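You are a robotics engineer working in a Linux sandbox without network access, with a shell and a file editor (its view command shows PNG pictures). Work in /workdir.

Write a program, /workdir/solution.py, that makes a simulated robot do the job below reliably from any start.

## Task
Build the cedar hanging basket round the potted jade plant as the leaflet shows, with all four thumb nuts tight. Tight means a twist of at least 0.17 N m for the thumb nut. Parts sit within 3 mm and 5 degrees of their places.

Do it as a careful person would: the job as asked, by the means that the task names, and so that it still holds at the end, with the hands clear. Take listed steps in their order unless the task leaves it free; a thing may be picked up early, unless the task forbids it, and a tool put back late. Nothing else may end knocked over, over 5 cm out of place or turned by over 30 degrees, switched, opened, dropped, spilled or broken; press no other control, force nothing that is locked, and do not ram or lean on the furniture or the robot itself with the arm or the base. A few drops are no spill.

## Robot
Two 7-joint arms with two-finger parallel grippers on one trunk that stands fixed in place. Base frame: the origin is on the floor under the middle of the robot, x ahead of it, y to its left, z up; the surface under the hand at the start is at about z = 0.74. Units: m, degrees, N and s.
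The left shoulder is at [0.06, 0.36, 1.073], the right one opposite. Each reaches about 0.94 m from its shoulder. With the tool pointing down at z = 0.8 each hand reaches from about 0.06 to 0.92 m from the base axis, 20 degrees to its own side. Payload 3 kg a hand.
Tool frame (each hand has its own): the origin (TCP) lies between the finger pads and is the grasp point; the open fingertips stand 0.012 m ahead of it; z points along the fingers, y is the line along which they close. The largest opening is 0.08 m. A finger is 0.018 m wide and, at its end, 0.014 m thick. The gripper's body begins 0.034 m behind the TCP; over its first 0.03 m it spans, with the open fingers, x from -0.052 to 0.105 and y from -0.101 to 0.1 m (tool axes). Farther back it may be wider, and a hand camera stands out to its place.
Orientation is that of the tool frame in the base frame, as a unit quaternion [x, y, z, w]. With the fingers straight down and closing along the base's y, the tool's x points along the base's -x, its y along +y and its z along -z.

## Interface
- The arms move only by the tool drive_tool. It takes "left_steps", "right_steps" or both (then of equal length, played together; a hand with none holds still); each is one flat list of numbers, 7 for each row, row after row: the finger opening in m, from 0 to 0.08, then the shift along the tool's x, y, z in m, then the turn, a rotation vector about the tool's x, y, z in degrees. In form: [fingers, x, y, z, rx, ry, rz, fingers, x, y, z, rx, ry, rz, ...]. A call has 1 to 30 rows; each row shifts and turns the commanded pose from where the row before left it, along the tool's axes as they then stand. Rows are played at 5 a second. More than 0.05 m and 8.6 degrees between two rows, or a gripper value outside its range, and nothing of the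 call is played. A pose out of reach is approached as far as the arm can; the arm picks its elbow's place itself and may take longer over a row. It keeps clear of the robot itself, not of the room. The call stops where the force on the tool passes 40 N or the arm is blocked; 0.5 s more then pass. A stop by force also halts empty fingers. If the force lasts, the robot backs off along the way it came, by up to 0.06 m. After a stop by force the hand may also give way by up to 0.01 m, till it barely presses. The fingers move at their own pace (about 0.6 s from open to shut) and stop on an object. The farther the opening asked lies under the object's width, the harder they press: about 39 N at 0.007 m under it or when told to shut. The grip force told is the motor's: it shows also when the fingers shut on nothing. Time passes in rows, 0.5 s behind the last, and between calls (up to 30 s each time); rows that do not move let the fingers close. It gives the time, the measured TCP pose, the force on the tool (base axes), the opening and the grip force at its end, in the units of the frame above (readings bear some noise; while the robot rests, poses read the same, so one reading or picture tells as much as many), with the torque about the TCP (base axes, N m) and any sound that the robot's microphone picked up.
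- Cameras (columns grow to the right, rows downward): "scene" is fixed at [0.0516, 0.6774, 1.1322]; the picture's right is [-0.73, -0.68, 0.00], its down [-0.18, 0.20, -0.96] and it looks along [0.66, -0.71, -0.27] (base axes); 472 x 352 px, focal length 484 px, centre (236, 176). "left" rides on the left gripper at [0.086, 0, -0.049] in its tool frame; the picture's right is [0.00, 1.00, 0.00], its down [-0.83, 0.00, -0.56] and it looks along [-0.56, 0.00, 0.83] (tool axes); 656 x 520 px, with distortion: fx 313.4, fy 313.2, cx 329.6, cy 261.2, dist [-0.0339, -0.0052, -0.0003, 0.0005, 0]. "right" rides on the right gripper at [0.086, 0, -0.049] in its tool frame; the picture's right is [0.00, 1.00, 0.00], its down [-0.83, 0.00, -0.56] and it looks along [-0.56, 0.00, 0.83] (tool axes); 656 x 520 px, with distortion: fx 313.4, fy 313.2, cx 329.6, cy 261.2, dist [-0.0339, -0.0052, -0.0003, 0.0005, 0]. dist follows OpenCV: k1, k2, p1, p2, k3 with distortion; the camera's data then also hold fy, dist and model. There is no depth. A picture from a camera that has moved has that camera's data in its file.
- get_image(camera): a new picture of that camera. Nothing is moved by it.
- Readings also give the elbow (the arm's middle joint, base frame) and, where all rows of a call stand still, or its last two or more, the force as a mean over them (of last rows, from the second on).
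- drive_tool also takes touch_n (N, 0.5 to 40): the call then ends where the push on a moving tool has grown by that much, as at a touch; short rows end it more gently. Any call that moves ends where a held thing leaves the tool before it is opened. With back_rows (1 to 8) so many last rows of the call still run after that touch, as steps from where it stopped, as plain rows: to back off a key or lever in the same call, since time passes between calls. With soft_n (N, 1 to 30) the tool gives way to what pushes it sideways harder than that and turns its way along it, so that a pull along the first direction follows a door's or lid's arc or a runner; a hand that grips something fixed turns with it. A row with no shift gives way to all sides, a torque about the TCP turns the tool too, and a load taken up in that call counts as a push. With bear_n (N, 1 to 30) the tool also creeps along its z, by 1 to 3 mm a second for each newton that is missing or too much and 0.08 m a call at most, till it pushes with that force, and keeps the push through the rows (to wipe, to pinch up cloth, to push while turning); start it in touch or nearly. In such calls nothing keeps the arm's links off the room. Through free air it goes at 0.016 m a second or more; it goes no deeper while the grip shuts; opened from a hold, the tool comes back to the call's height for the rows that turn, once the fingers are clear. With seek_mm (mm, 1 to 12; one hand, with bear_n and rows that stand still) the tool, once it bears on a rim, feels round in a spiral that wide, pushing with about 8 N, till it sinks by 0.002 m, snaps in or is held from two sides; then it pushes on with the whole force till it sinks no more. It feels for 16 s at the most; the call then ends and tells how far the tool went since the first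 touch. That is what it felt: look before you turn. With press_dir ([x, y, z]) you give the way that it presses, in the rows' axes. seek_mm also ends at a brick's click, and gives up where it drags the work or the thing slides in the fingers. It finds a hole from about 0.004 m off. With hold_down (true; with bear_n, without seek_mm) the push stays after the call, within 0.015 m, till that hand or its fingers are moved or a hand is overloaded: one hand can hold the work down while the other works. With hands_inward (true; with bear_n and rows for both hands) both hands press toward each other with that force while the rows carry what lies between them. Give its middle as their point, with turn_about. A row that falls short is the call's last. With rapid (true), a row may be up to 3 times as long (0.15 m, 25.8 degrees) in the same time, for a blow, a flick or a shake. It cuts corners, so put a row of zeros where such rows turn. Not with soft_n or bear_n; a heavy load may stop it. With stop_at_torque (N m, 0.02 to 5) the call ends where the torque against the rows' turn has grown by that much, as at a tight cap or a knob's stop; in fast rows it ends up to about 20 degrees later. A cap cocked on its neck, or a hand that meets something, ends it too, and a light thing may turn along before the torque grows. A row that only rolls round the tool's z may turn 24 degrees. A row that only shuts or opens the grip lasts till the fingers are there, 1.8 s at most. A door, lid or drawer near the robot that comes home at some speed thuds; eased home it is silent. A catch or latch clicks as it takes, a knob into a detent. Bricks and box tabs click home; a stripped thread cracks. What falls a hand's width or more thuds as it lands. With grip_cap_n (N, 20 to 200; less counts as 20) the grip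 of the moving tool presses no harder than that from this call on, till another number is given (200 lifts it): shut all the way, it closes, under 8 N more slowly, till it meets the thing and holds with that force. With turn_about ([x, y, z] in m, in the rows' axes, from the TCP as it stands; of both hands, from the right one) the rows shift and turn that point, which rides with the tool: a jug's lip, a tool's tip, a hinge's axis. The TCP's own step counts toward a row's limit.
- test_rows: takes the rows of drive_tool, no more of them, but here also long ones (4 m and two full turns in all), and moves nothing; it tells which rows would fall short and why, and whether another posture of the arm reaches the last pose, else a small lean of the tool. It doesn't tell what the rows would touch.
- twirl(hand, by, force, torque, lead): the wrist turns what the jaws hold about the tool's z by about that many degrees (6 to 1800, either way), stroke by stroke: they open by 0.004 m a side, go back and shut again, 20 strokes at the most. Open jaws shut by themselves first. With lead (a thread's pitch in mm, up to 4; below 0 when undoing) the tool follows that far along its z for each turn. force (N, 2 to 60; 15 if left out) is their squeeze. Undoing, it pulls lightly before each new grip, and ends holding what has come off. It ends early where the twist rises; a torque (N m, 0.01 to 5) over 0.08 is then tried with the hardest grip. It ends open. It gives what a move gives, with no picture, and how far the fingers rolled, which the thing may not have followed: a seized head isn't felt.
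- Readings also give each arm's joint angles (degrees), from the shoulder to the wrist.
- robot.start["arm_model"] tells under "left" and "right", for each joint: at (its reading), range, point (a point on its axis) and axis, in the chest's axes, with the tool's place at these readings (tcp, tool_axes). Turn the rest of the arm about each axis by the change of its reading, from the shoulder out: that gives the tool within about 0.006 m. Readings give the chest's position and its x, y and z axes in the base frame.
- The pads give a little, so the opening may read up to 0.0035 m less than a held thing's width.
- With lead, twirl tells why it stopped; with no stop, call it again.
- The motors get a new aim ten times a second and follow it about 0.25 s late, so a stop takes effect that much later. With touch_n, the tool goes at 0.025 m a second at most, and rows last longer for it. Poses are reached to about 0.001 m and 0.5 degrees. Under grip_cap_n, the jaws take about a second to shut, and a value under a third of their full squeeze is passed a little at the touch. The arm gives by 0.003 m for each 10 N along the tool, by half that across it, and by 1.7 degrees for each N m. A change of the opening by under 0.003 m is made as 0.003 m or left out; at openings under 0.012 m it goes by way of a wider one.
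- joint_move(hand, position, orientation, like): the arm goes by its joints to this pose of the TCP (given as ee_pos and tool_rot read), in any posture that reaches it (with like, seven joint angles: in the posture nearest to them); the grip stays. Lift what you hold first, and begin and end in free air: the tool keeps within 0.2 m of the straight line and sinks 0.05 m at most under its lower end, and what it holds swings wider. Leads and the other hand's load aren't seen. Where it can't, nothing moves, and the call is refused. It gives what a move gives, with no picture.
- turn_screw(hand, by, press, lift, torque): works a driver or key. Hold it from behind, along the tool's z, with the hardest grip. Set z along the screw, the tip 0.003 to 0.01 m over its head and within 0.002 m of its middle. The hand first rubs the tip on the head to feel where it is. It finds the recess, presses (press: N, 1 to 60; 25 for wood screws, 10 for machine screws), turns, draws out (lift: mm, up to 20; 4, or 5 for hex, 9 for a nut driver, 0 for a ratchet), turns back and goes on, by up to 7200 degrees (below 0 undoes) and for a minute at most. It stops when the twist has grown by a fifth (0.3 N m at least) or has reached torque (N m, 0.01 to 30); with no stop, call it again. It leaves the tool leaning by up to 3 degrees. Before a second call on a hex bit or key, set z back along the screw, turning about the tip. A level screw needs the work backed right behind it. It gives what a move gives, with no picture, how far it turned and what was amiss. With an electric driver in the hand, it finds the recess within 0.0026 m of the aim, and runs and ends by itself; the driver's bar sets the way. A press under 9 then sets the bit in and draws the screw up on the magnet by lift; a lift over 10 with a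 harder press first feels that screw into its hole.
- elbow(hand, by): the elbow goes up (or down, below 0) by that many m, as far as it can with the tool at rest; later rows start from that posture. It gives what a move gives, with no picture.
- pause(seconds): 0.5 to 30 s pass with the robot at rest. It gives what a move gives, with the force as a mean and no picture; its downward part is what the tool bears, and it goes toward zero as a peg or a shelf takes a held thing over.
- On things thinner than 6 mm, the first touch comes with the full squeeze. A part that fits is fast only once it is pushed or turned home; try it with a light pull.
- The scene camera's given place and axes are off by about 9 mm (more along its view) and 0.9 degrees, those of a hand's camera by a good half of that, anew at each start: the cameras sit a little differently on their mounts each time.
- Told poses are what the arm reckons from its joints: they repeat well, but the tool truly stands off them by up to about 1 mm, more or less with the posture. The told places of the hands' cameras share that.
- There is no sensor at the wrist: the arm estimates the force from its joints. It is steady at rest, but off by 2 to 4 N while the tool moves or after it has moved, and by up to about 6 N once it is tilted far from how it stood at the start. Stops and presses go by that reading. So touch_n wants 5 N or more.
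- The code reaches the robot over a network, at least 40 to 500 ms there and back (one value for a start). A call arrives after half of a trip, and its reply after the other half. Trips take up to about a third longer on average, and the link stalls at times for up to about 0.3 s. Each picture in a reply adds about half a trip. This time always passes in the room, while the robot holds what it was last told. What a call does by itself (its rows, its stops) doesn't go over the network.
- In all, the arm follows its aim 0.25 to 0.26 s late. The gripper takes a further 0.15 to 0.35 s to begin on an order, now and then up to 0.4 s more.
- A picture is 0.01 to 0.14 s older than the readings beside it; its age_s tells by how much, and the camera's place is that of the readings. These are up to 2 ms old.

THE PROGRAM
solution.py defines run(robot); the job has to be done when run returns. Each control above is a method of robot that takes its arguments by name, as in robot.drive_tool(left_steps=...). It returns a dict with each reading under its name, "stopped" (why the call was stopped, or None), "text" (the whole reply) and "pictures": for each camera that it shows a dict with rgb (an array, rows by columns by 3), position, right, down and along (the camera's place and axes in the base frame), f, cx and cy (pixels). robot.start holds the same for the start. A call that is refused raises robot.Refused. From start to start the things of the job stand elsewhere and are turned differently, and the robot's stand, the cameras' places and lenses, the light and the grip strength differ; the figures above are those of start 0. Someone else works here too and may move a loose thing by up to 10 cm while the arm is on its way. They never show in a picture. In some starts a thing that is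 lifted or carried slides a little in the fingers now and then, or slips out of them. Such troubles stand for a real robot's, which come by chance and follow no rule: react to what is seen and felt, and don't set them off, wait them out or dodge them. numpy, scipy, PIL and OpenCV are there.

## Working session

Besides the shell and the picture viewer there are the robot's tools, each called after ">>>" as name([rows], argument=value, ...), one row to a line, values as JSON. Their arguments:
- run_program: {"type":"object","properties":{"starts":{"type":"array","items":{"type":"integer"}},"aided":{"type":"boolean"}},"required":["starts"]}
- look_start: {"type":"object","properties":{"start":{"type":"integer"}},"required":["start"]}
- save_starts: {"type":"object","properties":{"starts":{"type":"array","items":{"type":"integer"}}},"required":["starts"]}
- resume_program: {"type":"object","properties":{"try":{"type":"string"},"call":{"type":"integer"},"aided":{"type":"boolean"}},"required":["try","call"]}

Start 0 reads:
clock: 0.0
left_ee_pos: [0.5404, 0.2655, 1.0271]
left_tool_rot: [0.0, 1.0, 0.0, 0.0]
left_contact_force: [0.0, 0.0, 0.0]
left_torque: [0.0, 0.0, 0.0]
left_grip_width: 0.08
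left_gripper_force: 0.1
left_joint angles: [6.2, -6.9, 4.9, 133.4, 0.7, 53.4, 10.6]
left_elbow: [0.1029, 0.348, 1.3969]
right_ee_pos: [0.494, -0.1994, 1.0656]
right_tool_rot: [0.0, 1.0, 0.0, 0.0]
right_contact_force: [0.0, 0.0, 0.0]
right_torque: [0.0, 0.0, 0.0]
right_grip_width: 0.08
right_gripper_force: 0.1
right_joint angles: [11.9, -14.3, 8.0, 135.1, 2.3, 59.1, 18.5]
right_elbow: [0.0592, -0.3481, 1.3991]
chest position: [0.0001, -0.0001, 1.0731]
chest axes: [[1.0, 0.0004, 0.0], [-0.0004, 1.0, 0.0], [0.0, 0.0, 1.0]]
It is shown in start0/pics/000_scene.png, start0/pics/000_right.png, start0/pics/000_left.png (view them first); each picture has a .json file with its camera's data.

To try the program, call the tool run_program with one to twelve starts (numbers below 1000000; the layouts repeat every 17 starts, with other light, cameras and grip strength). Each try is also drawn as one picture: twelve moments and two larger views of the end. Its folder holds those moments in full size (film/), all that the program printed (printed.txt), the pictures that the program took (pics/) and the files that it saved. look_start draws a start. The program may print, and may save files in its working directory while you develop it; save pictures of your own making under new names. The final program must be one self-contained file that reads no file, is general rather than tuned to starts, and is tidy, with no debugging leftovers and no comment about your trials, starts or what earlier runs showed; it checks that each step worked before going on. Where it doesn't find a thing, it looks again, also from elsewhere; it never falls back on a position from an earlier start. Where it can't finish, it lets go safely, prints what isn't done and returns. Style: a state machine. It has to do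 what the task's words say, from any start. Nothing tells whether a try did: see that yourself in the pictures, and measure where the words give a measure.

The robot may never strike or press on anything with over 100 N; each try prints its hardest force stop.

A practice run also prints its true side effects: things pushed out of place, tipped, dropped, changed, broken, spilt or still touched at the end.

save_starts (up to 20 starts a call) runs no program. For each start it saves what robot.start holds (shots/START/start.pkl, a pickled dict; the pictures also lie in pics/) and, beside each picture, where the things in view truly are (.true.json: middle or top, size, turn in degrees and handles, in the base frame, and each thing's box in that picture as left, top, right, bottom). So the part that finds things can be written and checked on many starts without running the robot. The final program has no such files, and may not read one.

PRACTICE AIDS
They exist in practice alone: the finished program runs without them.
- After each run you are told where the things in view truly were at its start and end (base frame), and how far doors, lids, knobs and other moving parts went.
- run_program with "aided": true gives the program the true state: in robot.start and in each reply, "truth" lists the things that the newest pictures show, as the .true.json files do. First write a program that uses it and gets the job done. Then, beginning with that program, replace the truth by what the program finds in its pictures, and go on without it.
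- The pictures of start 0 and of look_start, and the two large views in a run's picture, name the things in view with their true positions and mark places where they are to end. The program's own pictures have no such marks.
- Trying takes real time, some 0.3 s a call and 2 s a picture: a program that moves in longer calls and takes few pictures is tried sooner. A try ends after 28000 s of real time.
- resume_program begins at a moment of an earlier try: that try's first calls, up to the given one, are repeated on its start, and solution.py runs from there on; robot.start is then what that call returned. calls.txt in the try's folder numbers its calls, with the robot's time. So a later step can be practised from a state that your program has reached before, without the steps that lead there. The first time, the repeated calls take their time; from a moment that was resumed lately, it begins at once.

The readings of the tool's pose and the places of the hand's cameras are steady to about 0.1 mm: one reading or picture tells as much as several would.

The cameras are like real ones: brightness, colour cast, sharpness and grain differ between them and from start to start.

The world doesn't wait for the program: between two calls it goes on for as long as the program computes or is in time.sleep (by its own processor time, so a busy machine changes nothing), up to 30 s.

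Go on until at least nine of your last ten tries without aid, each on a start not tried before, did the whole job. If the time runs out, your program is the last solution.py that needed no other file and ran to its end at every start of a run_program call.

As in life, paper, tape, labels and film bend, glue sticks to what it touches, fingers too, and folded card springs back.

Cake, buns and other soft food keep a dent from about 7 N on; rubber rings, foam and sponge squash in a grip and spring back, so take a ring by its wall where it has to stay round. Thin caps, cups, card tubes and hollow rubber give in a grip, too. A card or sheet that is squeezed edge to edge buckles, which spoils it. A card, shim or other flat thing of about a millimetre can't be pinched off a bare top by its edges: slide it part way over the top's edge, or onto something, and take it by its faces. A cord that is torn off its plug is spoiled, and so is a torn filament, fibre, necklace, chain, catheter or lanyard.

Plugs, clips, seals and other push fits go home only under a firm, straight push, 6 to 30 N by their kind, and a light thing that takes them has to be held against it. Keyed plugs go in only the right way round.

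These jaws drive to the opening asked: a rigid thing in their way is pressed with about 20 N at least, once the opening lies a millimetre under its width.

```bash
cd /workdir; ls -laR . | head -50; for f in start0/pics/*.json; do echo $f; cat $f; echo; done; nproc; free -g; python3 -c "import cv2, scipy, numpy; print(cv2.__version__, scipy.__version__, numpy.__version__)"
```

```text
.:
total 16
drwxr-xr-x  4 agent agent 4096 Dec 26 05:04 .
drwxr-xr-x 22 root  root  4096 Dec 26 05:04 ..
drwxr-xr-x  2 agent agent 4096 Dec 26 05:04 pics
drwxr-xr-x  3 agent agent 4096 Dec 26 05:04 start0

./pics:
total 8
drwxr-xr-x 2 agent agent 4096 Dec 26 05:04 .
drwxr-xr-x 4 agent agent 4096 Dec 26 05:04 ..

./start0:
total 12
drwxr-xr-x 3 agent agent 4096 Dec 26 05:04 .
drwxr-xr-x 4 agent agent 4096 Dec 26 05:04 ..
drwxr-xr-x 2 agent agent 4096 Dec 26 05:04 pics

./start0/pics:
total 1252
drwxr-xr-x 2 agent agent   4096 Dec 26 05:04 .
drwxr-xr-x 3 agent agent   4096 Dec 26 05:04 ..
-rw-r--r-- 1 agent agent    272 Jan  1  1970 000_left.json
-rw-r--r-- 1 agent agent 504205 Jan  1  1970 000_left.png
-rw-r--r-- 1 agent agent    271 Jan  1  1970 000_right.json
-rw-r--r-- 1 agent agent 446510 Jan  1  1970 000_right.png
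-rw-r--r-- 1 agent agent    198 Jan  1  1970 000_scene.json
-rw-r--r-- 1 agent agent 301488 Jan  1  1970 000_scene.png
start0/pics/000_left.json
{"position": [0.4551, 0.2656, 1.0766], "right": [-0.0005, 1.0, 0.0], "down": [0.8268, 0.0004, 0.5626], "along": [0.5626, 0.0002, -0.8268], "f": 313.4, "cx": 329.6, "cy": 261.2, "fy": 313.2, "dist": [-0.0339, -0.0052, -0.0003, 0.0005, 0], "model": "radial", "age_s": 0.081}
start0/pics/000_right.json
{"position": [0.408, -0.199, 1.1147], "right": [-0.0004, 1.0, 0.0], "down": [0.8267, 0.0003, 0.5627], "along": [0.5627, 0.0003, -0.8267], "f": 313.4, "cx": 329.6, "cy": 261.2, "fy": 313.2, "dist": [-0.0339, -0.0052, -0.0003, 0.0005, 0], "model": "radial", "age_s": 0.091}
start0/pics/000_scene.json
{"position": [0.0516, 0.6774, 1.1322], "right": [-0.7326, -0.6806, 0.0], "down": [-0.1835, 0.1975, -0.963], "along": [0.6554, -0.7055, -0.2695], "f": 483.6, "cx": 236.0, "cy": 176.0, "age_s": 0.074}
2
               total        used        free      shared  buff/cache   available
Mem:               3           0           3           0           0           3
Swap:              0           0           0
4.12.0 1.16.1 2.3.5
```

View /workdir/start0/pics/000_scene.png

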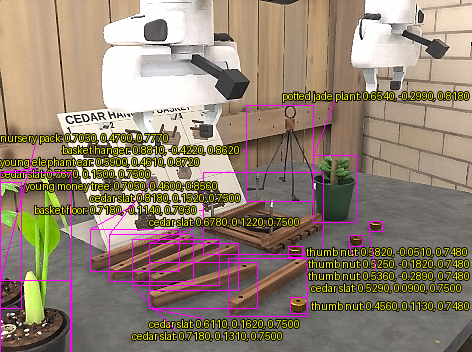

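View /workdir/start0/pics/000_right.png

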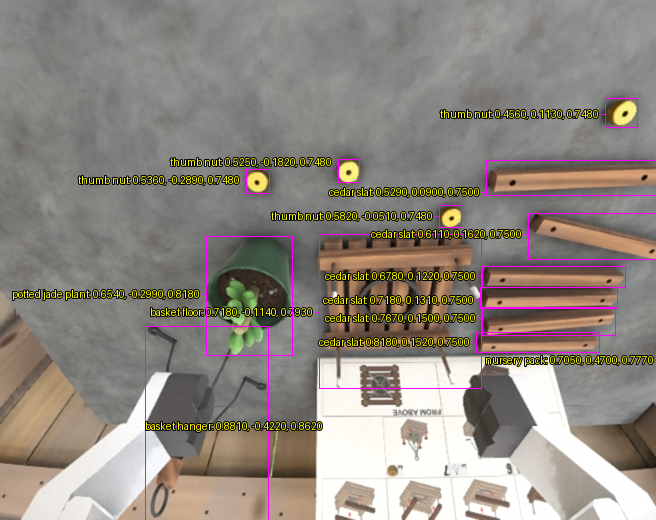

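View /workdir/start0/pics/000_left.png

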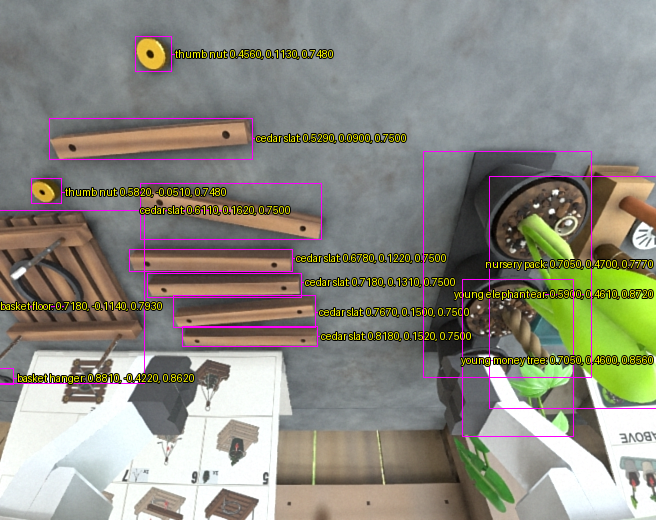

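>>> save_starts(starts=[0,1,2,3,4,5,6,7,8,9,10,11,12,13,14,15,16])

```text
shots/0: start.pkl, pics/000_scene.true.json, pics/000_right.true.json, pics/000_left.true.json
shots/1: start.pkl, pics/000_scene.true.json, pics/000_right.true.json, pics/000_left.true.json
shots/2: start.pkl, pics/000_scene.true.json, pics/000_right.true.json, pics/000_left.true.json
shots/3: start.pkl, pics/000_scene.true.json, pics/000_right.true.json, pics/000_left.true.json
shots/4: start.pkl, pics/000_scene.true.json, pics/000_right.true.json, pics/000_left.true.json
shots/5: start.pkl, pics/000_scene.true.json, pics/000_right.true.json, pics/000_left.true.json
shots/6: start.pkl, pics/000_scene.true.json, pics/000_right.true.json, pics/000_left.true.json
shots/7: start.pkl, pics/000_scene.true.json, pics/000_right.true.json, pics/000_left.true.json
shots/8: start.pkl, pics/000_scene.true.json, pics/000_right.true.json, pics/000_left.true.json
shots/9: start.pkl, pics/000_scene.true.json, pics/000_right.true.json, pics/000_left.true.json
shots/10: start.pkl, pics/000_scene.true.json, pics/000_right.true.json, pics/000_left.true.json
shots/11: start.pkl, pics/000_scene.true.json, pics/000_right.true.json, pics/000_left.true.json
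shots/12: start.pkl, pics/000_scene.true.json, pics/000_right.true.json, pics/000_left.true.json
shots/13: start.pkl, pics/000_scene.true.json, pics/000_right.true.json, pics/000_left.true.json
shots/14: start.pkl, pics/000_scene.true.json, pics/000_right.true.json, pics/000_left.true.json
shots/15: start.pkl, pics/000_scene.true.json, pics/000_right.true.json, pics/000_left.true.json
shots/16: start.pkl, pics/000_scene.true.json, pics/000_right.true.json, pics/000_left.true.json
```

>>> look_start(start=1)

```text
clock: 0.0
left_ee_pos: [0.5147, 0.1495, 1.0455]
left_tool_rot: [-0.001, 1.0, 0.0, 0.0]
left_contact_force: [0.0, 0.0, 0.0]
left_torque: [0.0, 0.0, 0.0]
left_grip_width: 0.08
left_gripper_force: 0.0
left_joint angles: [19.8, -6.2, 5.0, 129.8, 0.6, 56.4, 24.4]
left_elbow: [0.1022, 0.3369, 1.3959]
right_ee_pos: [0.4401, -0.2837, 1.0626]
right_tool_rot: [-0.001, 1.0, -0.001, 0.001]
right_contact_force: [0.0, 0.0, 0.0]
right_torque: [0.0, 0.0, 0.0]
right_grip_width: 0.08
right_gripper_force: 0.0
right_joint angles: [6.7, -27.8, 4.4, 147.9, 2.3, 59.8, 9.4]
right_elbow: [-0.015, -0.3622, 1.391]
chest position: [-0.0001, -0.0001, 1.0729]
chest axes: [[1.0, 0.0004, 0.0], [-0.0004, 1.0, 0.0], [0.0, 0.0, 1.0]]
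pictures: runs/002_start1/pics/000_scene.png, runs/002_start1/pics/000_right.png, runs/002_start1/pics/000_left.png
```

```bash
cd /workdir; ls -R shots/0; cat shots/0/pics/000_right.true.json; echo; python3 -c "
import pickle
d=pickle.load(open('shots/0/start.pkl','rb'))
for k,v in d.items():
    if k=='pictures':
        for c,p in v.items(): print(c,{a:(b if a!='rgb' else b.shape) for a,b in p.items()})
    else: print(k,':',v)
"
```

```text
shots/0:
pics
start.pkl

shots/0/pics:
000_left.json
000_left.png
000_left.true.json
000_right.json
000_right.png
000_right.true.json
000_scene.json
000_scene.png
000_scene.true.json
{"time_s": 0.0, "things": [{"name": "basket floor", "centre": [0.718, -0.114, 0.793], "size": [0.2, 0.2, 0.107], "yaw": 3.0, "tilt": 0, "foot_top_z": [0.74, 0.847], "box": [319, 234, 481, 388]}, {"name": "cedar slat", "centre": [0.529, 0.09, 0.75], "size": [0.2, 0.02, 0.02], "yaw": -86.0, "tilt": 0, "foot_top_z": [0.74, 0.76], "box": [486, 160, 664, 195]}, {"name": "cedar slat", "centre": [0.611, 0.162, 0.75], "size": [0.2, 0.02, 0.02], "yaw": -102.0, "tilt": 0, "foot_top_z": [0.74, 0.76], "box": [528, 213, 667, 259]}, {"name": "cedar slat", "centre": [0.678, 0.122, 0.75], "size": [0.2, 0.02, 0.02], "yaw": -91.0, "tilt": 0, "foot_top_z": [0.74, 0.76], "box": [482, 266, 625, 287]}, {"name": "cedar slat", "centre": [0.718, 0.131, 0.75], "size": [0.2, 0.02, 0.02], "yaw": -89.0, "tilt": 0, "foot_top_z": [0.74, 0.76], "box": [480, 287, 617, 308]}, {"name": "cedar slat", "centre": [0.767, 0.15, 0.75], "size": [0.2, 0.02, 0.02], "yaw": -83.0, "tilt": 0, "foot_top_z": [0.74, 0.76], "box": [482, 307, 615, 335]}, {"name": "cedar slat", "centre": [0.818, 0.152, 0.75], "size": [0.2, 0.02, 0.02], "yaw": -89.0, "tilt": 0, "foot_top_z": [0.74, 0.76], "box": [476,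 332, 599, 352]}, {"name": "potted jade plant", "centre": [0.654, -0.299, 0.818], "size": [0.1, 0.1, 0.156], "yaw": -93.0, "tilt": 0, "foot_top_z": [0.74, 0.896], "box": [206, 236, 292, 355]}, {"name": "basket hanger", "centre": [0.881, -0.422, 0.862], "size": [0.181, 0.181, 0.243], "yaw": -178.0, "tilt": 0, "foot_top_z": [0.74, 0.983], "box": [145, 326, 268, 521]}, {"name": "thumb nut", "centre": [0.456, 0.113, 0.748], "size": [0.025, 0.025, 0.016], "yaw": 46.0, "tilt": 0, "foot_top_z": [0.74, 0.756], "box": [605, 98, 637, 127]}, {"name": "thumb nut", "centre": [0.582, -0.051, 0.748], "size": [0.025, 0.025, 0.016], "yaw": -173.0, "tilt": 0, "foot_top_z": [0.74, 0.756], "box": [439, 205, 461, 227]}, {"name": "thumb nut", "centre": [0.525, -0.182, 0.748], "size": [0.025, 0.025, 0.016], "yaw": 112.0, "tilt": 0, "foot_top_z": [0.74, 0.756], "box": [338, 159, 359, 182]}, {"name": "thumb nut", "centre": [0.536, -0.289, 0.748], "size": [0.025, 0.025, 0.016], "yaw": 25.0, "tilt": 0, "foot_top_z": [0.74, 0.756], "box": [246, 169, 269, 193]}, {"name": "young elephant ear", "centre": [0.59, 0.461, 0.872], "size": [0.082, 0.1, 0.249], "yaw": 0.0, "tilt": 0, "foot_top_z": [0.748, 0.997]}, {"name": "young money tree", "centre": [0.705, 0.46, 0.856], "size": [0.104, 0.102, 0.217], "yaw": 0.0, "tilt": 0, "foot_top_z": [0.748, 0.965]}, {"name": "nursery pack", "centre": [0.705, 0.47, 0.777], "size": [0.093, 0.321, 0.075], "yaw": -90.0, "tilt": 0, "foot_top_z": [0.74, 0.815], "box": [663, 334, 678, 354]}]}
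stopped : None
text : clock: 0.0
left_ee_pos: [0.5404, 0.2655, 1.0271]
left_tool_rot: [0.0, 1.0, 0.0, 0.0]
left_contact_force: [0.0, 0.0, 0.0]
left_torque: [0.0, 0.0, 0.0]
left_grip_width: 0.08
left_gripper_force: 0.1
left_joint angles: [6.2, -6.9, 4.9, 133.4, 0.7, 53.4, 10.6]
left_elbow: [0.1029, 0.348, 1.3969]
right_ee_pos: [0.494, -0.1994, 1.0656]
right_tool_rot: [0.0, 1.0, 0.0, 0.0]
right_contact_force: [0.0, 0.0, 0.0]
right_torque: [0.0, 0.0, 0.0]
right_grip_width: 0.08
right_gripper_force: 0.1
right_joint angles: [11.9, -14.3, 8.0, 135.1, 2.3, 59.1, 18.5]
right_elbow: [0.0592, -0.3481, 1.3991]
chest position: [0.0001, -0.0001, 1.0731]
chest axes: [[1.0, 0.0004, 0.0], [-0.0004, 1.0, 0.0], [0.0, 0.0, 1.0]]
clock : 0.0
left_ee_pos : [0.5404, 0.2655, 1.0271]
left_tool_rot : [0.0, 1.0, 0.0, 0.0]
left_contact_force : [0.0, 0.0, 0.0]
left_torque : [0.0, 0.0, 0.0]
left_grip_width : 0.08
left_gripper_force : 0.1
left_joint angles : [6.2, -6.9, 4.9, 133.4, 0.7, 53.4, 10.6]
left_elbow : [0.1029, 0.348, 1.3969]
right_ee_pos : [0.494, -0.1994, 1.0656]
right_tool_rot : [0.0, 1.0, 0.0, 0.0]
right_contact_force : [0.0, 0.0, 0.0]
right_torque : [0.0, 0.0, 0.0]
right_grip_width : 0.08
right_gripper_force : 0.1
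right_joint angles : [11.9, -14.3, 8.0, 135.1, 2.3, 59.1, 18.5]
right_elbow : [0.0592, -0.3481, 1.3991]
chest position : [0.0001, -0.0001, 1.0731]
chest axes : [[1.0, 0.0004, 0.0], [-0.0004, 1.0, 0.0], [0.0, 0.0, 1.0]]
scene {'position': array([0.0516, 0.6774, 1.1322]), 'right': array([-0.7326, -0.6806,  0.    ]), 'down': array([-0.1835,  0.1975, -0.963 ]), 'along': array([ 0.6554, -0.7055, -0.2695]), 'f': 483.6, 'cx': 236.0, 'cy': 176.0, 'age_s': 0.074, 'rgb': (352, 472, 3)}
right {'position': array([ 0.408 , -0.199 ,  1.1147]), 'right': array([-4.e-04,  1.e+00,  0.e+00]), 'down': array([8.267e-01, 3.000e-04, 5.627e-01]), 'along': array([ 5.627e-01,  3.000e-04, -8.267e-01]), 'f': 313.4, 'cx': 329.6, 'cy': 261.2, 'fy': 313.2, 'dist': array([-0.0339, -0.0052, -0.0003,  0.0005,  0.    ]), 'model': 'radial', 'age_s': 0.091, 'rgb': (520, 656, 3)}
left {'position': array([0.4551, 0.2656, 1.0766]), 'right': array([-5.e-04,  1.e+00,  0.e+00]), 'down': array([8.268e-01, 4.000e-04, 5.626e-01]), 'along': array([ 5.626e-01,  2.000e-04, -8.268e-01]), 'f': 313.4, 'cx': 329.6, 'cy': 261.2, 'fy': 313.2, 'dist': array([-0.0339, -0.0052, -0.0003,  0.0005,  0.    ]), 'model': 'radial', 'age_s': 0.081, 'rgb': (520, 656, 3)}
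arm_model : {'left': {'at': [6.15, -6.85, 4.91, 133.4, 0.74, 53.44, 10.61], 'range': [[-164.0, 164.0], [-99.0, 99.0], [-164.0, 164.0], [6.0, 174.0], [-164.0, 164.0], [-33.0, 179.0], [-209.0, 119.0]], 'point': [[0.06, 0.36, 0.0], [0.06, 0.36, 0.0], [0.0225, 0.364, 0.3137], [0.1029, 0.3483, 0.3236], [0.4542, 0.2815, 0.161], [0.4542, 0.2815, 0.161], [0.5406, 0.2653, 0.054]], 'axis': [[0.0, 0.0, -1.0], [0.1072, 0.9942, 0.0], [0.1186, -0.0128, -0.9929], [0.1913, 0.9815, 0.0102], [-0.7894, 0.1477, 0.5958], [0.1838, 0.983, -0.0001], [0.0002, 0.0, 1.0]], 'slides': [False, False, False, False, False, False, False], 'tcp': [0.5406, 0.2653, -0.046], 'tool_axes': [[-1.0, -0.0003, 0.0002], [-0.0003, 1.0, 0.0], [-0.0002, 0.0, -1.0]]}, 'right': {'at': [11.89, -14.27, 8.01, 135.1, 2.31, 59.06, 18.47], 'range': [[-164.0, 164.0], [-99.0, 99.0], [-164.0, 164.0], [6.0, 174.0], [-164.0, 164.0], [-33.0, 179.0], [-209.0, 119.0]], 'point': [[0.06, -0.36, 0.0], [0.06, -0.36, 0.0], [-0.0162, -0.376, 0.3063], [0.0589, -0.3485, 0.3264], [0.4104, -0.2275, 0.1996], [0.4104, -0.2275, 0.1996], [0.4938, -0.1996, 0.0926]], 'axis': [[0.0, 0.0, 1.0], [-0.2061, 0.9785, 0.0], [-0.2411, -0.0508, 0.9692], [-0.3363, 0.9411, -0.0344], [0.8134, 0.2718, -0.5143], [-0.3169, 0.9485, 0.0002], [-0.0003, 0.0001, -1.0]], 'slides': [False, False, False, False, False, False, False], 'tcp': [0.4938, -0.1996, -0.0074], 'tool_axes': [[-1.0, -0.0001, 0.0003], [-0.0001, 1.0, 0.0001], [-0.0003, 0.0001, -1.0]]}}
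```

View /workdir/runs/002_start1/pics/000_scene.png

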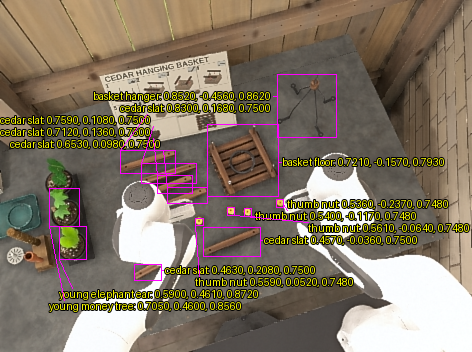

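```bash
cd /workdir; mkdir -p v; cat > montage.py <<'E'
import pickle,cv2,numpy as np
for cam,cols,name in (('scene',4,'scene'),):
    ims=[]
    for s in range(17):
        d=pickle.load(open(f'shots/{s}/start.pkl','rb'))
        im=d['pictures'][cam]['rgb'][:,:,::-1].copy()
        print(s,im.shape,d['pictures'][cam]['position'],d['pictures'][cam]['f'],d['left_ee_pos'],d['right_ee_pos'],d['chest position'])
        im=cv2.resize(im,(472,352))
        cv2.putText(im,str(s),(5,25),0,1,(0,255,255),2)
        ims.append(im)
    ims.append(ims[0]*0)
    for k in range(2):
        a=ims[k*9:k*9+9]
        cv2.imwrite(f'v/{name}{k}.png',np.vstack([np.hstack(a[i*3:i*3+3]) for i in range(3)]))
E
python3 montage.py
python3 - <<'E'
import json
for s in range(17):
    th={}
    for c in ('scene','left','right'):
        for t in json.load(open(f'/workdir/shots/{s}/pics/000_{c}.true.json'))['things']:
            th[(t['name'],tuple(t['centre']))]=t
    print('---',s)
    for k in sorted(th):
        t=th[k]; print('  ',t['name'],t['centre'],t['size'],t['yaw'],t['tilt'],{a:b for a,b in t.items() if a not in('name','centre','size','yaw','tilt','box','foot_top_z')} or '') if s<2 else None
    if s>=2:
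        for n in sorted(set(k[0] for k in th)):
            print('  ',n,[(th[k]['centre'][0],th[k]['centre'][1],int(th[k]['yaw'])) for k in sorted(th) if k[0]==n], [th[k]['size']+th[k]['foot_top_z'] for k in sorted(th) if k[0]==n][0])
E
```

```text
0 (352, 472, 3) [0.0516 0.6774 1.1322] 483.6 [0.5404, 0.2655, 1.0271] [0.494, -0.1994, 1.0656] [0.0001, -0.0001, 1.0731]
1 (352, 472, 3) [0.2053 0.0275 2.2362] 442.7 [0.5147, 0.1495, 1.0455] [0.4401, -0.2837, 1.0626] [-0.0001, -0.0001, 1.0729]
2 (352, 472, 3) [ 0.4084 -0.1442  1.8727] 365.1 [0.5891, 0.2249, 1.0675] [0.4804, -0.3067, 1.0256] [0.0, -0.0001, 1.0729]
3 (352, 472, 3) [0.2767 0.0777 1.7993] 373.7 [0.6198, 0.1807, 1.0334] [0.5554, -0.2412, 1.0399] [-0.0, -0.0, 1.073]
4 (352, 472, 3) [0.0795 0.6002 1.1502] 461.0 [0.6497, 0.2278, 1.0504] [0.4647, -0.2407, 0.9993] [0.0, -0.0001, 1.0728]
5 (352, 472, 3) [ 0.2576 -0.1324  1.7979] 449.8 [0.6551, 0.1744, 0.9913] [0.6164, -0.3226, 1.0845] [-0.0001, 0.0001, 1.0729]
6 (352, 472, 3) [0.2432 0.7139 1.2054] 452.5 [0.6197, 0.317, 1.0429] [0.5455, -0.1849, 1.0543] [0.0001, -0.0001, 1.073]
7 (352, 472, 3) [0.348  0.1444 1.839 ] 304.5 [0.6095, 0.3058, 1.0493] [0.5723, -0.299, 1.0335] [0.0, 0.0, 1.0729]
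8 (352, 472, 3) [ 0.4739 -0.4225  1.868 ] 379.3 [0.6379, 0.1226, 0.9955] [0.4887, -0.2623, 0.9867] [0.0, -0.0001, 1.0731]
9 (352, 472, 3) [ 0.2646 -0.0566  1.9048] 334.6 [0.5598, 0.2493, 1.0095] [0.5833, -0.3163, 1.0525] [0.0002, 0.0002, 1.0729]
10 (352, 472, 3) [0.1243 0.6495 1.115 ] 477.9 [0.603, 0.1987, 1.0189] [0.4547, -0.2525, 1.0777] [-0.0, 0.0001, 1.0729]
11 (352, 472, 3) [ 0.4019 -0.2792  1.858 ] 364.5 [0.5691, 0.2643, 0.9852] [0.4957, -0.2173, 1.0205] [-0.0001, 0.0, 1.0731]
12 (352, 472, 3) [0.4654 0.026  1.8202] 364.2 [0.5466, 0.1735, 1.0861] [0.617, -0.2761, 1.007] [0.0, -0.0001, 1.0731]
13 (352, 472, 3) [ 0.3213 -0.0132  1.8004] 387.1 [0.5917, 0.1687, 1.0405] [0.6141, -0.2814, 1.0251] [-0.0, -0.0001, 1.0731]
14 (352, 472, 3) [0.1153 0.1053 2.1235] 483.6 [0.4899, 0.1978, 1.0471] [0.4886, -0.1595, 1.0497] [-0.0001, 0.0001, 1.0731]
15 (352, 472, 3) [0.3912 0.0492 1.8419] 298.9 [0.5187, 0.1568, 1.0591] [0.5519, -0.3222, 1.0763] [0.0001, -0.0002, 1.073]
16 (352, 472, 3) [ 0.3961 -0.0452  1.831 ] 395.3 [0.5768, 0.1959, 0.9888] [0.4699, -0.2407, 0.9827] [-0.0002, -0.0001, 1.0728]
--- 0
   basket floor [0.718, -0.114, 0.793] [0.2, 0.2, 0.107] 3.0 0 
   basket hanger [0.881, -0.422, 0.862] [0.181, 0.181, 0.243] -178.0 0 
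   cedar slat [0.529, 0.09, 0.75] [0.2, 0.02, 0.02] -86.0 0 
   cedar slat [0.611, 0.162, 0.75] [0.2, 0.02, 0.02] -102.0 0 
   cedar slat [0.678, 0.122, 0.75] [0.2, 0.02, 0.02] -91.0 0 
   cedar slat [0.718, 0.131, 0.75] [0.2, 0.02, 0.02] -89.0 0 
   cedar slat [0.767, 0.15, 0.75] [0.2, 0.02, 0.02] -83.0 0 
   cedar slat [0.818, 0.152, 0.75] [0.2, 0.02, 0.02] -89.0 0 
   nursery pack [0.705, 0.47, 0.777] [0.093, 0.321, 0.075] -90.0 0 
   potted jade plant [0.654, -0.299, 0.818] [0.1, 0.1, 0.156] -93.0 0 
   thumb nut [0.456, 0.113, 0.748] [0.025, 0.025, 0.016] 46.0 0 
   thumb nut [0.525, -0.182, 0.748] [0.025, 0.025, 0.016] 112.0 0 
   thumb nut [0.536, -0.289, 0.748] [0.025, 0.025, 0.016] 25.0 0 
   thumb nut [0.582, -0.051, 0.748] [0.025, 0.025, 0.016] -173.0 0 
   young elephant ear [0.59, 0.461, 0.872] [0.082, 0.1, 0.249] 0.0 0 
   young money tree [0.705, 0.46, 0.856] [0.104, 0.102, 0.217] 0.0 0 
--- 1
   basket floor [0.721, -0.157, 0.793] [0.2, 0.2, 0.107] -85.0 0 
   basket hanger [0.852, -0.456, 0.862] [0.181, 0.181, 0.243] -38.0 0 
   cedar slat [0.457, -0.036, 0.75] [0.2, 0.02, 0.02] 95.0 0 
   cedar slat [0.463, 0.208, 0.75] [0.2, 0.02, 0.02] 103.0 0 
   cedar slat [0.653, 0.098, 0.75] [0.2, 0.02, 0.02] 95.0 0 
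   cedar slat [0.712, 0.136, 0.75] [0.2, 0.02, 0.02] -86.0 0 
   cedar slat [0.759, 0.108, 0.75] [0.2, 0.02, 0.02] 91.0 0 
   cedar slat [0.83, 0.168, 0.75] [0.2, 0.02, 0.02] -89.0 0 
   potted jade plant [0.572, -0.443, 0.818] [0.1, 0.1, 0.156] -15.0 0 
   thumb nut [0.536, -0.237, 0.748] [0.025, 0.025, 0.016] 29.0 0 
   thumb nut [0.54, -0.117, 0.748] [0.025, 0.025, 0.016] 115.0 0 
   thumb nut [0.559, 0.052, 0.748] [0.025, 0.025, 0.016] -101.0 0 
   thumb nut [0.561, -0.064, 0.748] [0.025, 0.025, 0.016] 5.0 0 
   young elephant ear [0.59, 0.461, 0.872] [0.082, 0.1, 0.249] 0.0 0 
   young money tree [0.705, 0.46, 0.856] [0.104, 0.102, 0.217] 0.0 0 
--- 2
   basket floor [(0.75, -0.13, -90)] [0.2, 0.2, 0.107, 0.74, 0.847]
   basket hanger [(0.894, -0.456, 18)] [0.181, 0.181, 0.243, 0.74, 0.983]
   cedar slat [(0.402, 0.013, 8), (0.617, 0.137, -86), (0.682, 0.102, -95), (0.731, 0.135, -88), (0.784, 0.122, -97), (0.839, 0.143, -92)] [0.2, 0.02, 0.02, 0.74, 0.76]
   nursery pack [(0.705, 0.47, -90)] [0.093, 0.321, 0.075, 0.74, 0.815]
   potted jade plant [(0.606, -0.461, -125)] [0.1, 0.1, 0.156, 0.74, 0.896]
   thumb nut [(0.597, -0.062, -79), (0.622, 0.002, -3), (0.74, -0.343, -21), (0.77, -0.281, 43)] [0.025, 0.025, 0.016, 0.74, 0.756]
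   young elephant ear [(0.59, 0.461, 0)] [0.082, 0.1, 0.249, 0.748, 0.997]
   young money tree [(0.705, 0.46, 0)] [0.104, 0.102, 0.217, 0.748, 0.965]
--- 3
   basket floor [(0.706, -0.125, -96)] [0.2, 0.2, 0.107, 0.74, 0.847]
   basket hanger [(0.776, -0.48, -179)] [0.181, 0.181, 0.243, 0.74, 0.983]
   cedar slat [(0.478, 0.128, 157), (0.629, 0.177, -94), (0.688, 0.117, -90), (0.75, 0.132, -91), (0.793, 0.105, 89), (0.835, 0.127, -89)] [0.2, 0.02, 0.02, 0.74, 0.76]
   nursery pack [(0.705, 0.47, -90)] [0.093, 0.321, 0.075, 0.74, 0.815]
   potted jade plant [(0.485, -0.338, -8)] [0.1, 0.1, 0.156, 0.74, 0.896]
   thumb nut [(0.522, -0.205, 18), (0.524, -0.087, 22), (0.791, -0.271, -96), (0.829, -0.349, 143)] [0.025, 0.025, 0.016, 0.74, 0.756]
   young elephant ear [(0.59, 0.461, 0)] [0.082, 0.1, 0.249, 0.748, 0.997]
   young money tree [(0.705, 0.46, 0)] [0.104, 0.102, 0.217, 0.748, 0.965]
--- 4
   basket floor [(0.721, -0.159, -89)] [0.2, 0.2, 0.107, 0.74, 0.847]
   basket hanger [(0.891, -0.41, 166)] [0.181, 0.181, 0.243, 0.74, 0.983]
   cedar slat [(0.391, 0.066, -92), (0.511, 0.12, 110), (0.609, 0.091, 89), (0.715, 0.173, -85), (0.78, 0.155, -82), (0.835, 0.127, -89)] [0.2, 0.02, 0.02, 0.74, 0.76]
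   nursery pack [(0.705, 0.47, -90)] [0.093, 0.321, 0.075, 0.74, 0.815]
   potted jade plant [(0.596, -0.378, 115)] [0.1, 0.1, 0.156, 0.74, 0.896]
   thumb nut [(0.495, -0.067, 133), (0.551, -0.031, -62), (0.583, -0.279, 96), (0.583, -0.196, -65)] [0.025, 0.025, 0.016, 0.74, 0.756]
   young elephant ear [(0.59, 0.461, 0)] [0.082, 0.1, 0.249, 0.748, 0.997]
   young money tree [(0.705, 0.46, 0)] [0.104, 0.102, 0.217, 0.748, 0.965]
--- 5
   basket floor [(0.71, -0.127, -93)] [0.2, 0.2, 0.107, 0.74, 0.847]
   basket hanger [(0.709, -0.502, -88)] [0.181, 0.181, 0.243, 0.74, 0.983]
   cedar slat [(0.419, 0.006, 47), (0.567, 0.11, -113), (0.69, 0.106, -92), (0.731, 0.135, -88), (0.783, 0.174, -83), (0.837, 0.135, -89)] [0.2, 0.02, 0.02, 0.74, 0.76]
   nursery pack [(0.705, 0.47, -90)] [0.093, 0.321, 0.075, 0.74, 0.815]
   potted jade plant [(0.579, -0.317, -100)] [0.1, 0.1, 0.156, 0.74, 0.896]
   thumb nut [(0.449, -0.112, -143), (0.542, -0.149, -171), (0.574, -0.212, 18), (0.692, -0.315, -162)] [0.025, 0.025, 0.016, 0.74, 0.756]
   young money tree [(0.705, 0.46, 0)] [0.104, 0.102, 0.217, 0.748, 0.965]
   young monstera [(0.819, 0.461, 0)] [0.087, 0.1, 0.225, 0.748, 0.973]
--- 6
   basket floor [(0.731, -0.134, -90)] [0.2, 0.2, 0.107, 0.74, 0.847]
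   basket hanger [(0.78, -0.478, 66)] [0.181, 0.181, 0.243, 0.74, 0.983]
   cedar slat [(0.439, 0.128, 143), (0.545, -0.152, 83), (0.589, 0.128, -85), (0.706, 0.218, 87), (0.771, 0.086, -81), (0.837, 0.163, -86)] [0.2, 0.02, 0.02, 0.74, 0.76]
   moss pole [(0.645, 0.588, -90)] [0.025, 0.025, 0.222, 0.746, 0.968]
   potted jade plant [(0.46, -0.352, -180)] [0.1, 0.1, 0.156, 0.74, 0.896]
   thumb nut [(0.648, 0.223, 88), (0.663, -0.285, -113), (0.759, -0.269, 161), (0.828, -0.311, -52)] [0.025, 0.025, 0.016, 0.74, 0.756]
   young elephant ear [(0.59, 0.461, 0)] [0.082, 0.1, 0.249, 0.748, 0.997]
   young money tree [(0.705, 0.46, 0)] [0.104, 0.102, 0.217, 0.748, 0.965]
--- 7
   basket floor [(0.729, -0.102, -90)] [0.2, 0.2, 0.107, 0.74, 0.847]
   basket hanger [(0.908, -0.423, 98)] [0.181, 0.181, 0.243, 0.74, 0.983]
   cedar slat [(0.575, 0.135, -88), (0.624, 0.116, -89), (0.682, 0.151, -91), (0.733, 0.121, -87), (0.789, 0.129, -88), (0.841, 0.149, -93)] [0.2, 0.02, 0.02, 0.74, 0.76]
   moss pole [(0.645, 0.588, -90)] [0.025, 0.025, 0.222, 0.746, 0.968]
   potted jade plant [(0.626, -0.338, 115)] [0.1, 0.1, 0.156, 0.74, 0.896]
   thumb nut [(0.529, 0.113, -163), (0.553, 0.004, -102), (0.561, -0.204, -88), (0.584, -0.148, 51)] [0.025, 0.025, 0.016, 0.74, 0.756]
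   young elephant ear [(0.59, 0.461, 0)] [0.082, 0.1, 0.249, 0.748, 0.997]
   young money tree [(0.705, 0.46, 0)] [0.104, 0.102, 0.217, 0.748, 0.965]
--- 8
   basket floor [(0.793, -0.178, -88)] [0.2, 0.2, 0.107, 0.74, 0.847]
   basket hanger [(0.807, -0.505, 103)] [0.181, 0.181, 0.243, 0.74, 0.983]
   cedar slat [(0.519, -0.004, -45), (0.655, 0.196, -92), (0.751, 0.105, -82), (0.767, -0.049, -180), (0.834, 0.165, 88), (0.903, 0.092, -87)] [0.2, 0.02, 0.02, 0.74, 0.76]
   nursery pack [(0.755, 0.42, -90)] [0.093, 0.321, 0.075, 0.74, 0.815]
   potted jade plant [(0.539, -0.403, -114)] [0.1, 0.1, 0.156, 0.74, 0.896]
   thumb nut [(0.625, -0.2, 60), (0.632, -0.092, -107), (0.657, -0.269, -59), (0.865, -0.36, 56)] [0.025, 0.025, 0.016, 0.74, 0.756]
   young elephant ear [(0.64, 0.411, 0)] [0.082, 0.1, 0.249, 0.748, 0.997]
   young money tree [(0.755, 0.41, 0)] [0.104, 0.102, 0.217, 0.748, 0.965]
--- 9
   basket floor [(0.753, -0.099, 91)] [0.2, 0.2, 0.107, 0.74, 0.847]
   basket hanger [(0.858, -0.436, 63)] [0.181, 0.181, 0.243, 0.74, 0.983]
   cedar slat [(0.455, 0.067, -6), (0.56, 0.243, 78), (0.667, 0.13, -96), (0.728, 0.169, -95), (0.782, 0.155, -96), (0.84, 0.14, -83)] [0.2, 0.02, 0.02, 0.74, 0.76]
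   nursery pack [(0.705, 0.52, -90)] [0.093, 0.321, 0.075, 0.74, 0.815]
   potted jade plant [(0.516, -0.292, 86)] [0.1, 0.1, 0.156, 0.74, 0.896]
   thumb nut [(0.521, -0.159, -15), (0.564, -0.042, 171), (0.615, -0.104, -91), (0.658, -0.311, 68)] [0.025, 0.025, 0.016, 0.74, 0.756]
   young elephant ear [(0.59, 0.511, 0)] [0.082, 0.1, 0.249, 0.748, 0.997]
   young money tree [(0.705, 0.51, 0)] [0.104, 0.102, 0.217, 0.748, 0.965]
--- 10
   basket floor [(0.704, -0.114, 168)] [0.2, 0.2, 0.107, 0.74, 0.847]
   basket hanger [(0.88, -0.435, -89)] [0.181, 0.181, 0.243, 0.74, 0.983]
   cedar slat [(0.446, 0.058, 114), (0.546, 0.203, 91), (0.672, 0.14, -93), (0.732, 0.15, -93), (0.78, 0.122, -90), (0.826, 0.148, -86)] [0.2, 0.02, 0.02, 0.74, 0.76]
   nursery pack [(0.705, 0.47, -90)] [0.093, 0.321, 0.075, 0.74, 0.815]
   potted jade plant [(0.512, -0.374, 46)] [0.1, 0.1, 0.156, 0.74, 0.896]
   thumb nut [(0.492, -0.068, 84), (0.615, 0.132, 134), (0.659, -0.287, -41), (0.748, -0.304, -12)] [0.025, 0.025, 0.016, 0.74, 0.756]
   young elephant ear [(0.59, 0.461, 0)] [0.082, 0.1, 0.249, 0.748, 0.997]
   young money tree [(0.705, 0.46, 0)] [0.104, 0.102, 0.217, 0.748, 0.965]
--- 11
   basket floor [(0.755, -0.105, -86)] [0.2, 0.2, 0.107, 0.74, 0.847]
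   basket hanger [(0.8, -0.458, -79)] [0.181, 0.181, 0.243, 0.74, 0.983]
   cedar slat [(0.462, -0.009, 143), (0.604, 0.043, -84), (0.674, 0.187, 81), (0.731, 0.135, -88), (0.79, 0.118, -93), (0.836, 0.177, -90)] [0.2, 0.02, 0.02, 0.74, 0.76]
   nursery pack [(0.705, 0.47, -90)] [0.093, 0.321, 0.075, 0.74, 0.815]
   potted jade plant [(0.573, -0.301, -99)] [0.1, 0.1, 0.156, 0.74, 0.896]
   thumb nut [(0.48, -0.121, 147), (0.546, 0.159, 52), (0.568, -0.134, -169), (0.598, -0.403, -161)] [0.025, 0.025, 0.016, 0.74, 0.756]
   young elephant ear [(0.59, 0.461, 0)] [0.082, 0.1, 0.249, 0.748, 0.997]
   young money tree [(0.705, 0.46, 0)] [0.104, 0.102, 0.217, 0.748, 0.965]
--- 12
   basket floor [(0.75, -0.13, -90)] [0.2, 0.2, 0.107, 0.74, 0.847]
   basket hanger [(0.752, -0.417, 9)] [0.181, 0.181, 0.243, 0.74, 0.983]
   cedar slat [(0.46, 0.184, -62), (0.593, 0.176, -89), (0.594, 0.016, -2), (0.73, 0.148, -81), (0.794, 0.133, -89), (0.849, 0.167, -84)] [0.2, 0.02, 0.02, 0.74, 0.76]
   potted jade plant [(0.536, -0.237, -34)] [0.1, 0.1, 0.156, 0.74, 0.896]
   thumb nut [(0.43, -0.304, 157), (0.6, -0.052, -22), (0.675, 0.202, 10), (0.796, -0.275, 29)] [0.025, 0.025, 0.016, 0.74, 0.756]
   young elephant ear [(0.59, 0.461, 0)] [0.082, 0.1, 0.249, 0.748, 0.997]
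   young money tree [(0.705, 0.46, 0)] [0.104, 0.102, 0.217, 0.748, 0.965]
--- 13
   basket floor [(0.724, -0.097, 88)] [0.2, 0.2, 0.107, 0.74, 0.847]
   basket hanger [(0.747, -0.452, 90)] [0.181, 0.181, 0.243, 0.74, 0.983]
   cedar slat [(0.461, 0.159, -138), (0.617, 0.169, -94), (0.675, 0.21, -100), (0.743, 0.158, -90), (0.791, 0.129, -87), (0.843, 0.122, -90)] [0.2, 0.02, 0.02, 0.74, 0.76]
   nursery pack [(0.705, 0.47, -90)] [0.093, 0.321, 0.075, 0.74, 0.815]
   potted jade plant [(0.489, -0.395, -113)] [0.1, 0.1, 0.156, 0.74, 0.896]
   thumb nut [(0.447, -0.022, -161), (0.514, -0.158, -90), (0.575, -0.104, 52), (0.652, -0.24, 134)] [0.025, 0.025, 0.016, 0.74, 0.756]
   young elephant ear [(0.59, 0.461, 0)] [0.082, 0.1, 0.249, 0.748, 0.997]
   young money tree [(0.705, 0.46, 0)] [0.104, 0.102, 0.217, 0.748, 0.965]
--- 14
   basket floor [(0.737, -0.085, -88)] [0.2, 0.2, 0.107, 0.74, 0.847]
   basket hanger [(0.768, -0.384, -128)] [0.181, 0.181, 0.243, 0.74, 0.983]
   cedar slat [(0.42, 0.218, -137), (0.598, 0.003, 91), (0.681, 0.156, -88), (0.726, 0.22, -89), (0.778, 0.145, -95), (0.848, 0.143, -87)] [0.2, 0.02, 0.02, 0.74, 0.76]
   potted jade plant [(0.491, -0.201, 76)] [0.1, 0.1, 0.156, 0.74, 0.896]
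   thumb nut [(0.454, 0.003, 167), (0.461, 0.06, -80), (0.502, -0.003, 31), (0.538, -0.062, -152)] [0.025, 0.025, 0.016, 0.74, 0.756]
   young elephant ear [(0.59, 0.511, 0)] [0.082, 0.1, 0.249, 0.748, 0.997]
--- 15
   basket floor [(0.8, -0.18, -90)] [0.2, 0.2, 0.107, 0.74, 0.847]
   basket hanger [(0.792, -0.499, 103)] [0.181, 0.181, 0.243, 0.74, 0.983]
   cedar slat [(0.483, -0.029, 136), (0.619, 0.099, -98), (0.711, 0.086, -87), (0.772, 0.118, -92), (0.836, 0.088, -95), (0.886, 0.085, -91)] [0.2, 0.02, 0.02, 0.74, 0.76]
   potted jade plant [(0.521, -0.238, -47)] [0.1, 0.1, 0.156, 0.74, 0.896]
   thumb nut [(0.597, -0.393, 103), (0.635, -0.253, -3), (0.642, -0.13, 27), (0.696, -0.345, 121)] [0.025, 0.025, 0.016, 0.74, 0.756]
   young elephant ear [(0.64, 0.411, 0)] [0.082, 0.1, 0.249, 0.748, 0.997]
   young money tree [(0.755, 0.41, 0)] [0.104, 0.102, 0.217, 0.748, 0.965]
--- 16
   basket floor [(0.756, -0.065, -87)] [0.2, 0.2, 0.107, 0.74, 0.847]
   basket hanger [(0.782, -0.343, -176)] [0.181, 0.181, 0.243, 0.74, 0.983]
   cedar slat [(0.472, 0.237, 38), (0.621, 0.198, -85), (0.681, 0.212, -96), (0.731, 0.185, -88), (0.77, 0.294, 92), (0.844, 0.19, -82)] [0.2, 0.02, 0.02, 0.74, 0.76]
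   nursery pack [(0.705, 0.52, -90)] [0.093, 0.321, 0.075, 0.74, 0.815]
   potted jade plant [(0.46, -0.141, -51)] [0.1, 0.1, 0.156, 0.74, 0.896]
   thumb nut [(0.524, -0.025, -17), (0.544, -0.251, -113), (0.596, -0.03, 135), (0.617, 0.027, -106)] [0.025, 0.025, 0.016, 0.74, 0.756]
   young elephant ear [(0.59, 0.511, 0)] [0.082, 0.1, 0.249, 0.748, 0.997]
   young money tree [(0.705, 0.51, 0)] [0.104, 0.102, 0.217, 0.748, 0.965]
```

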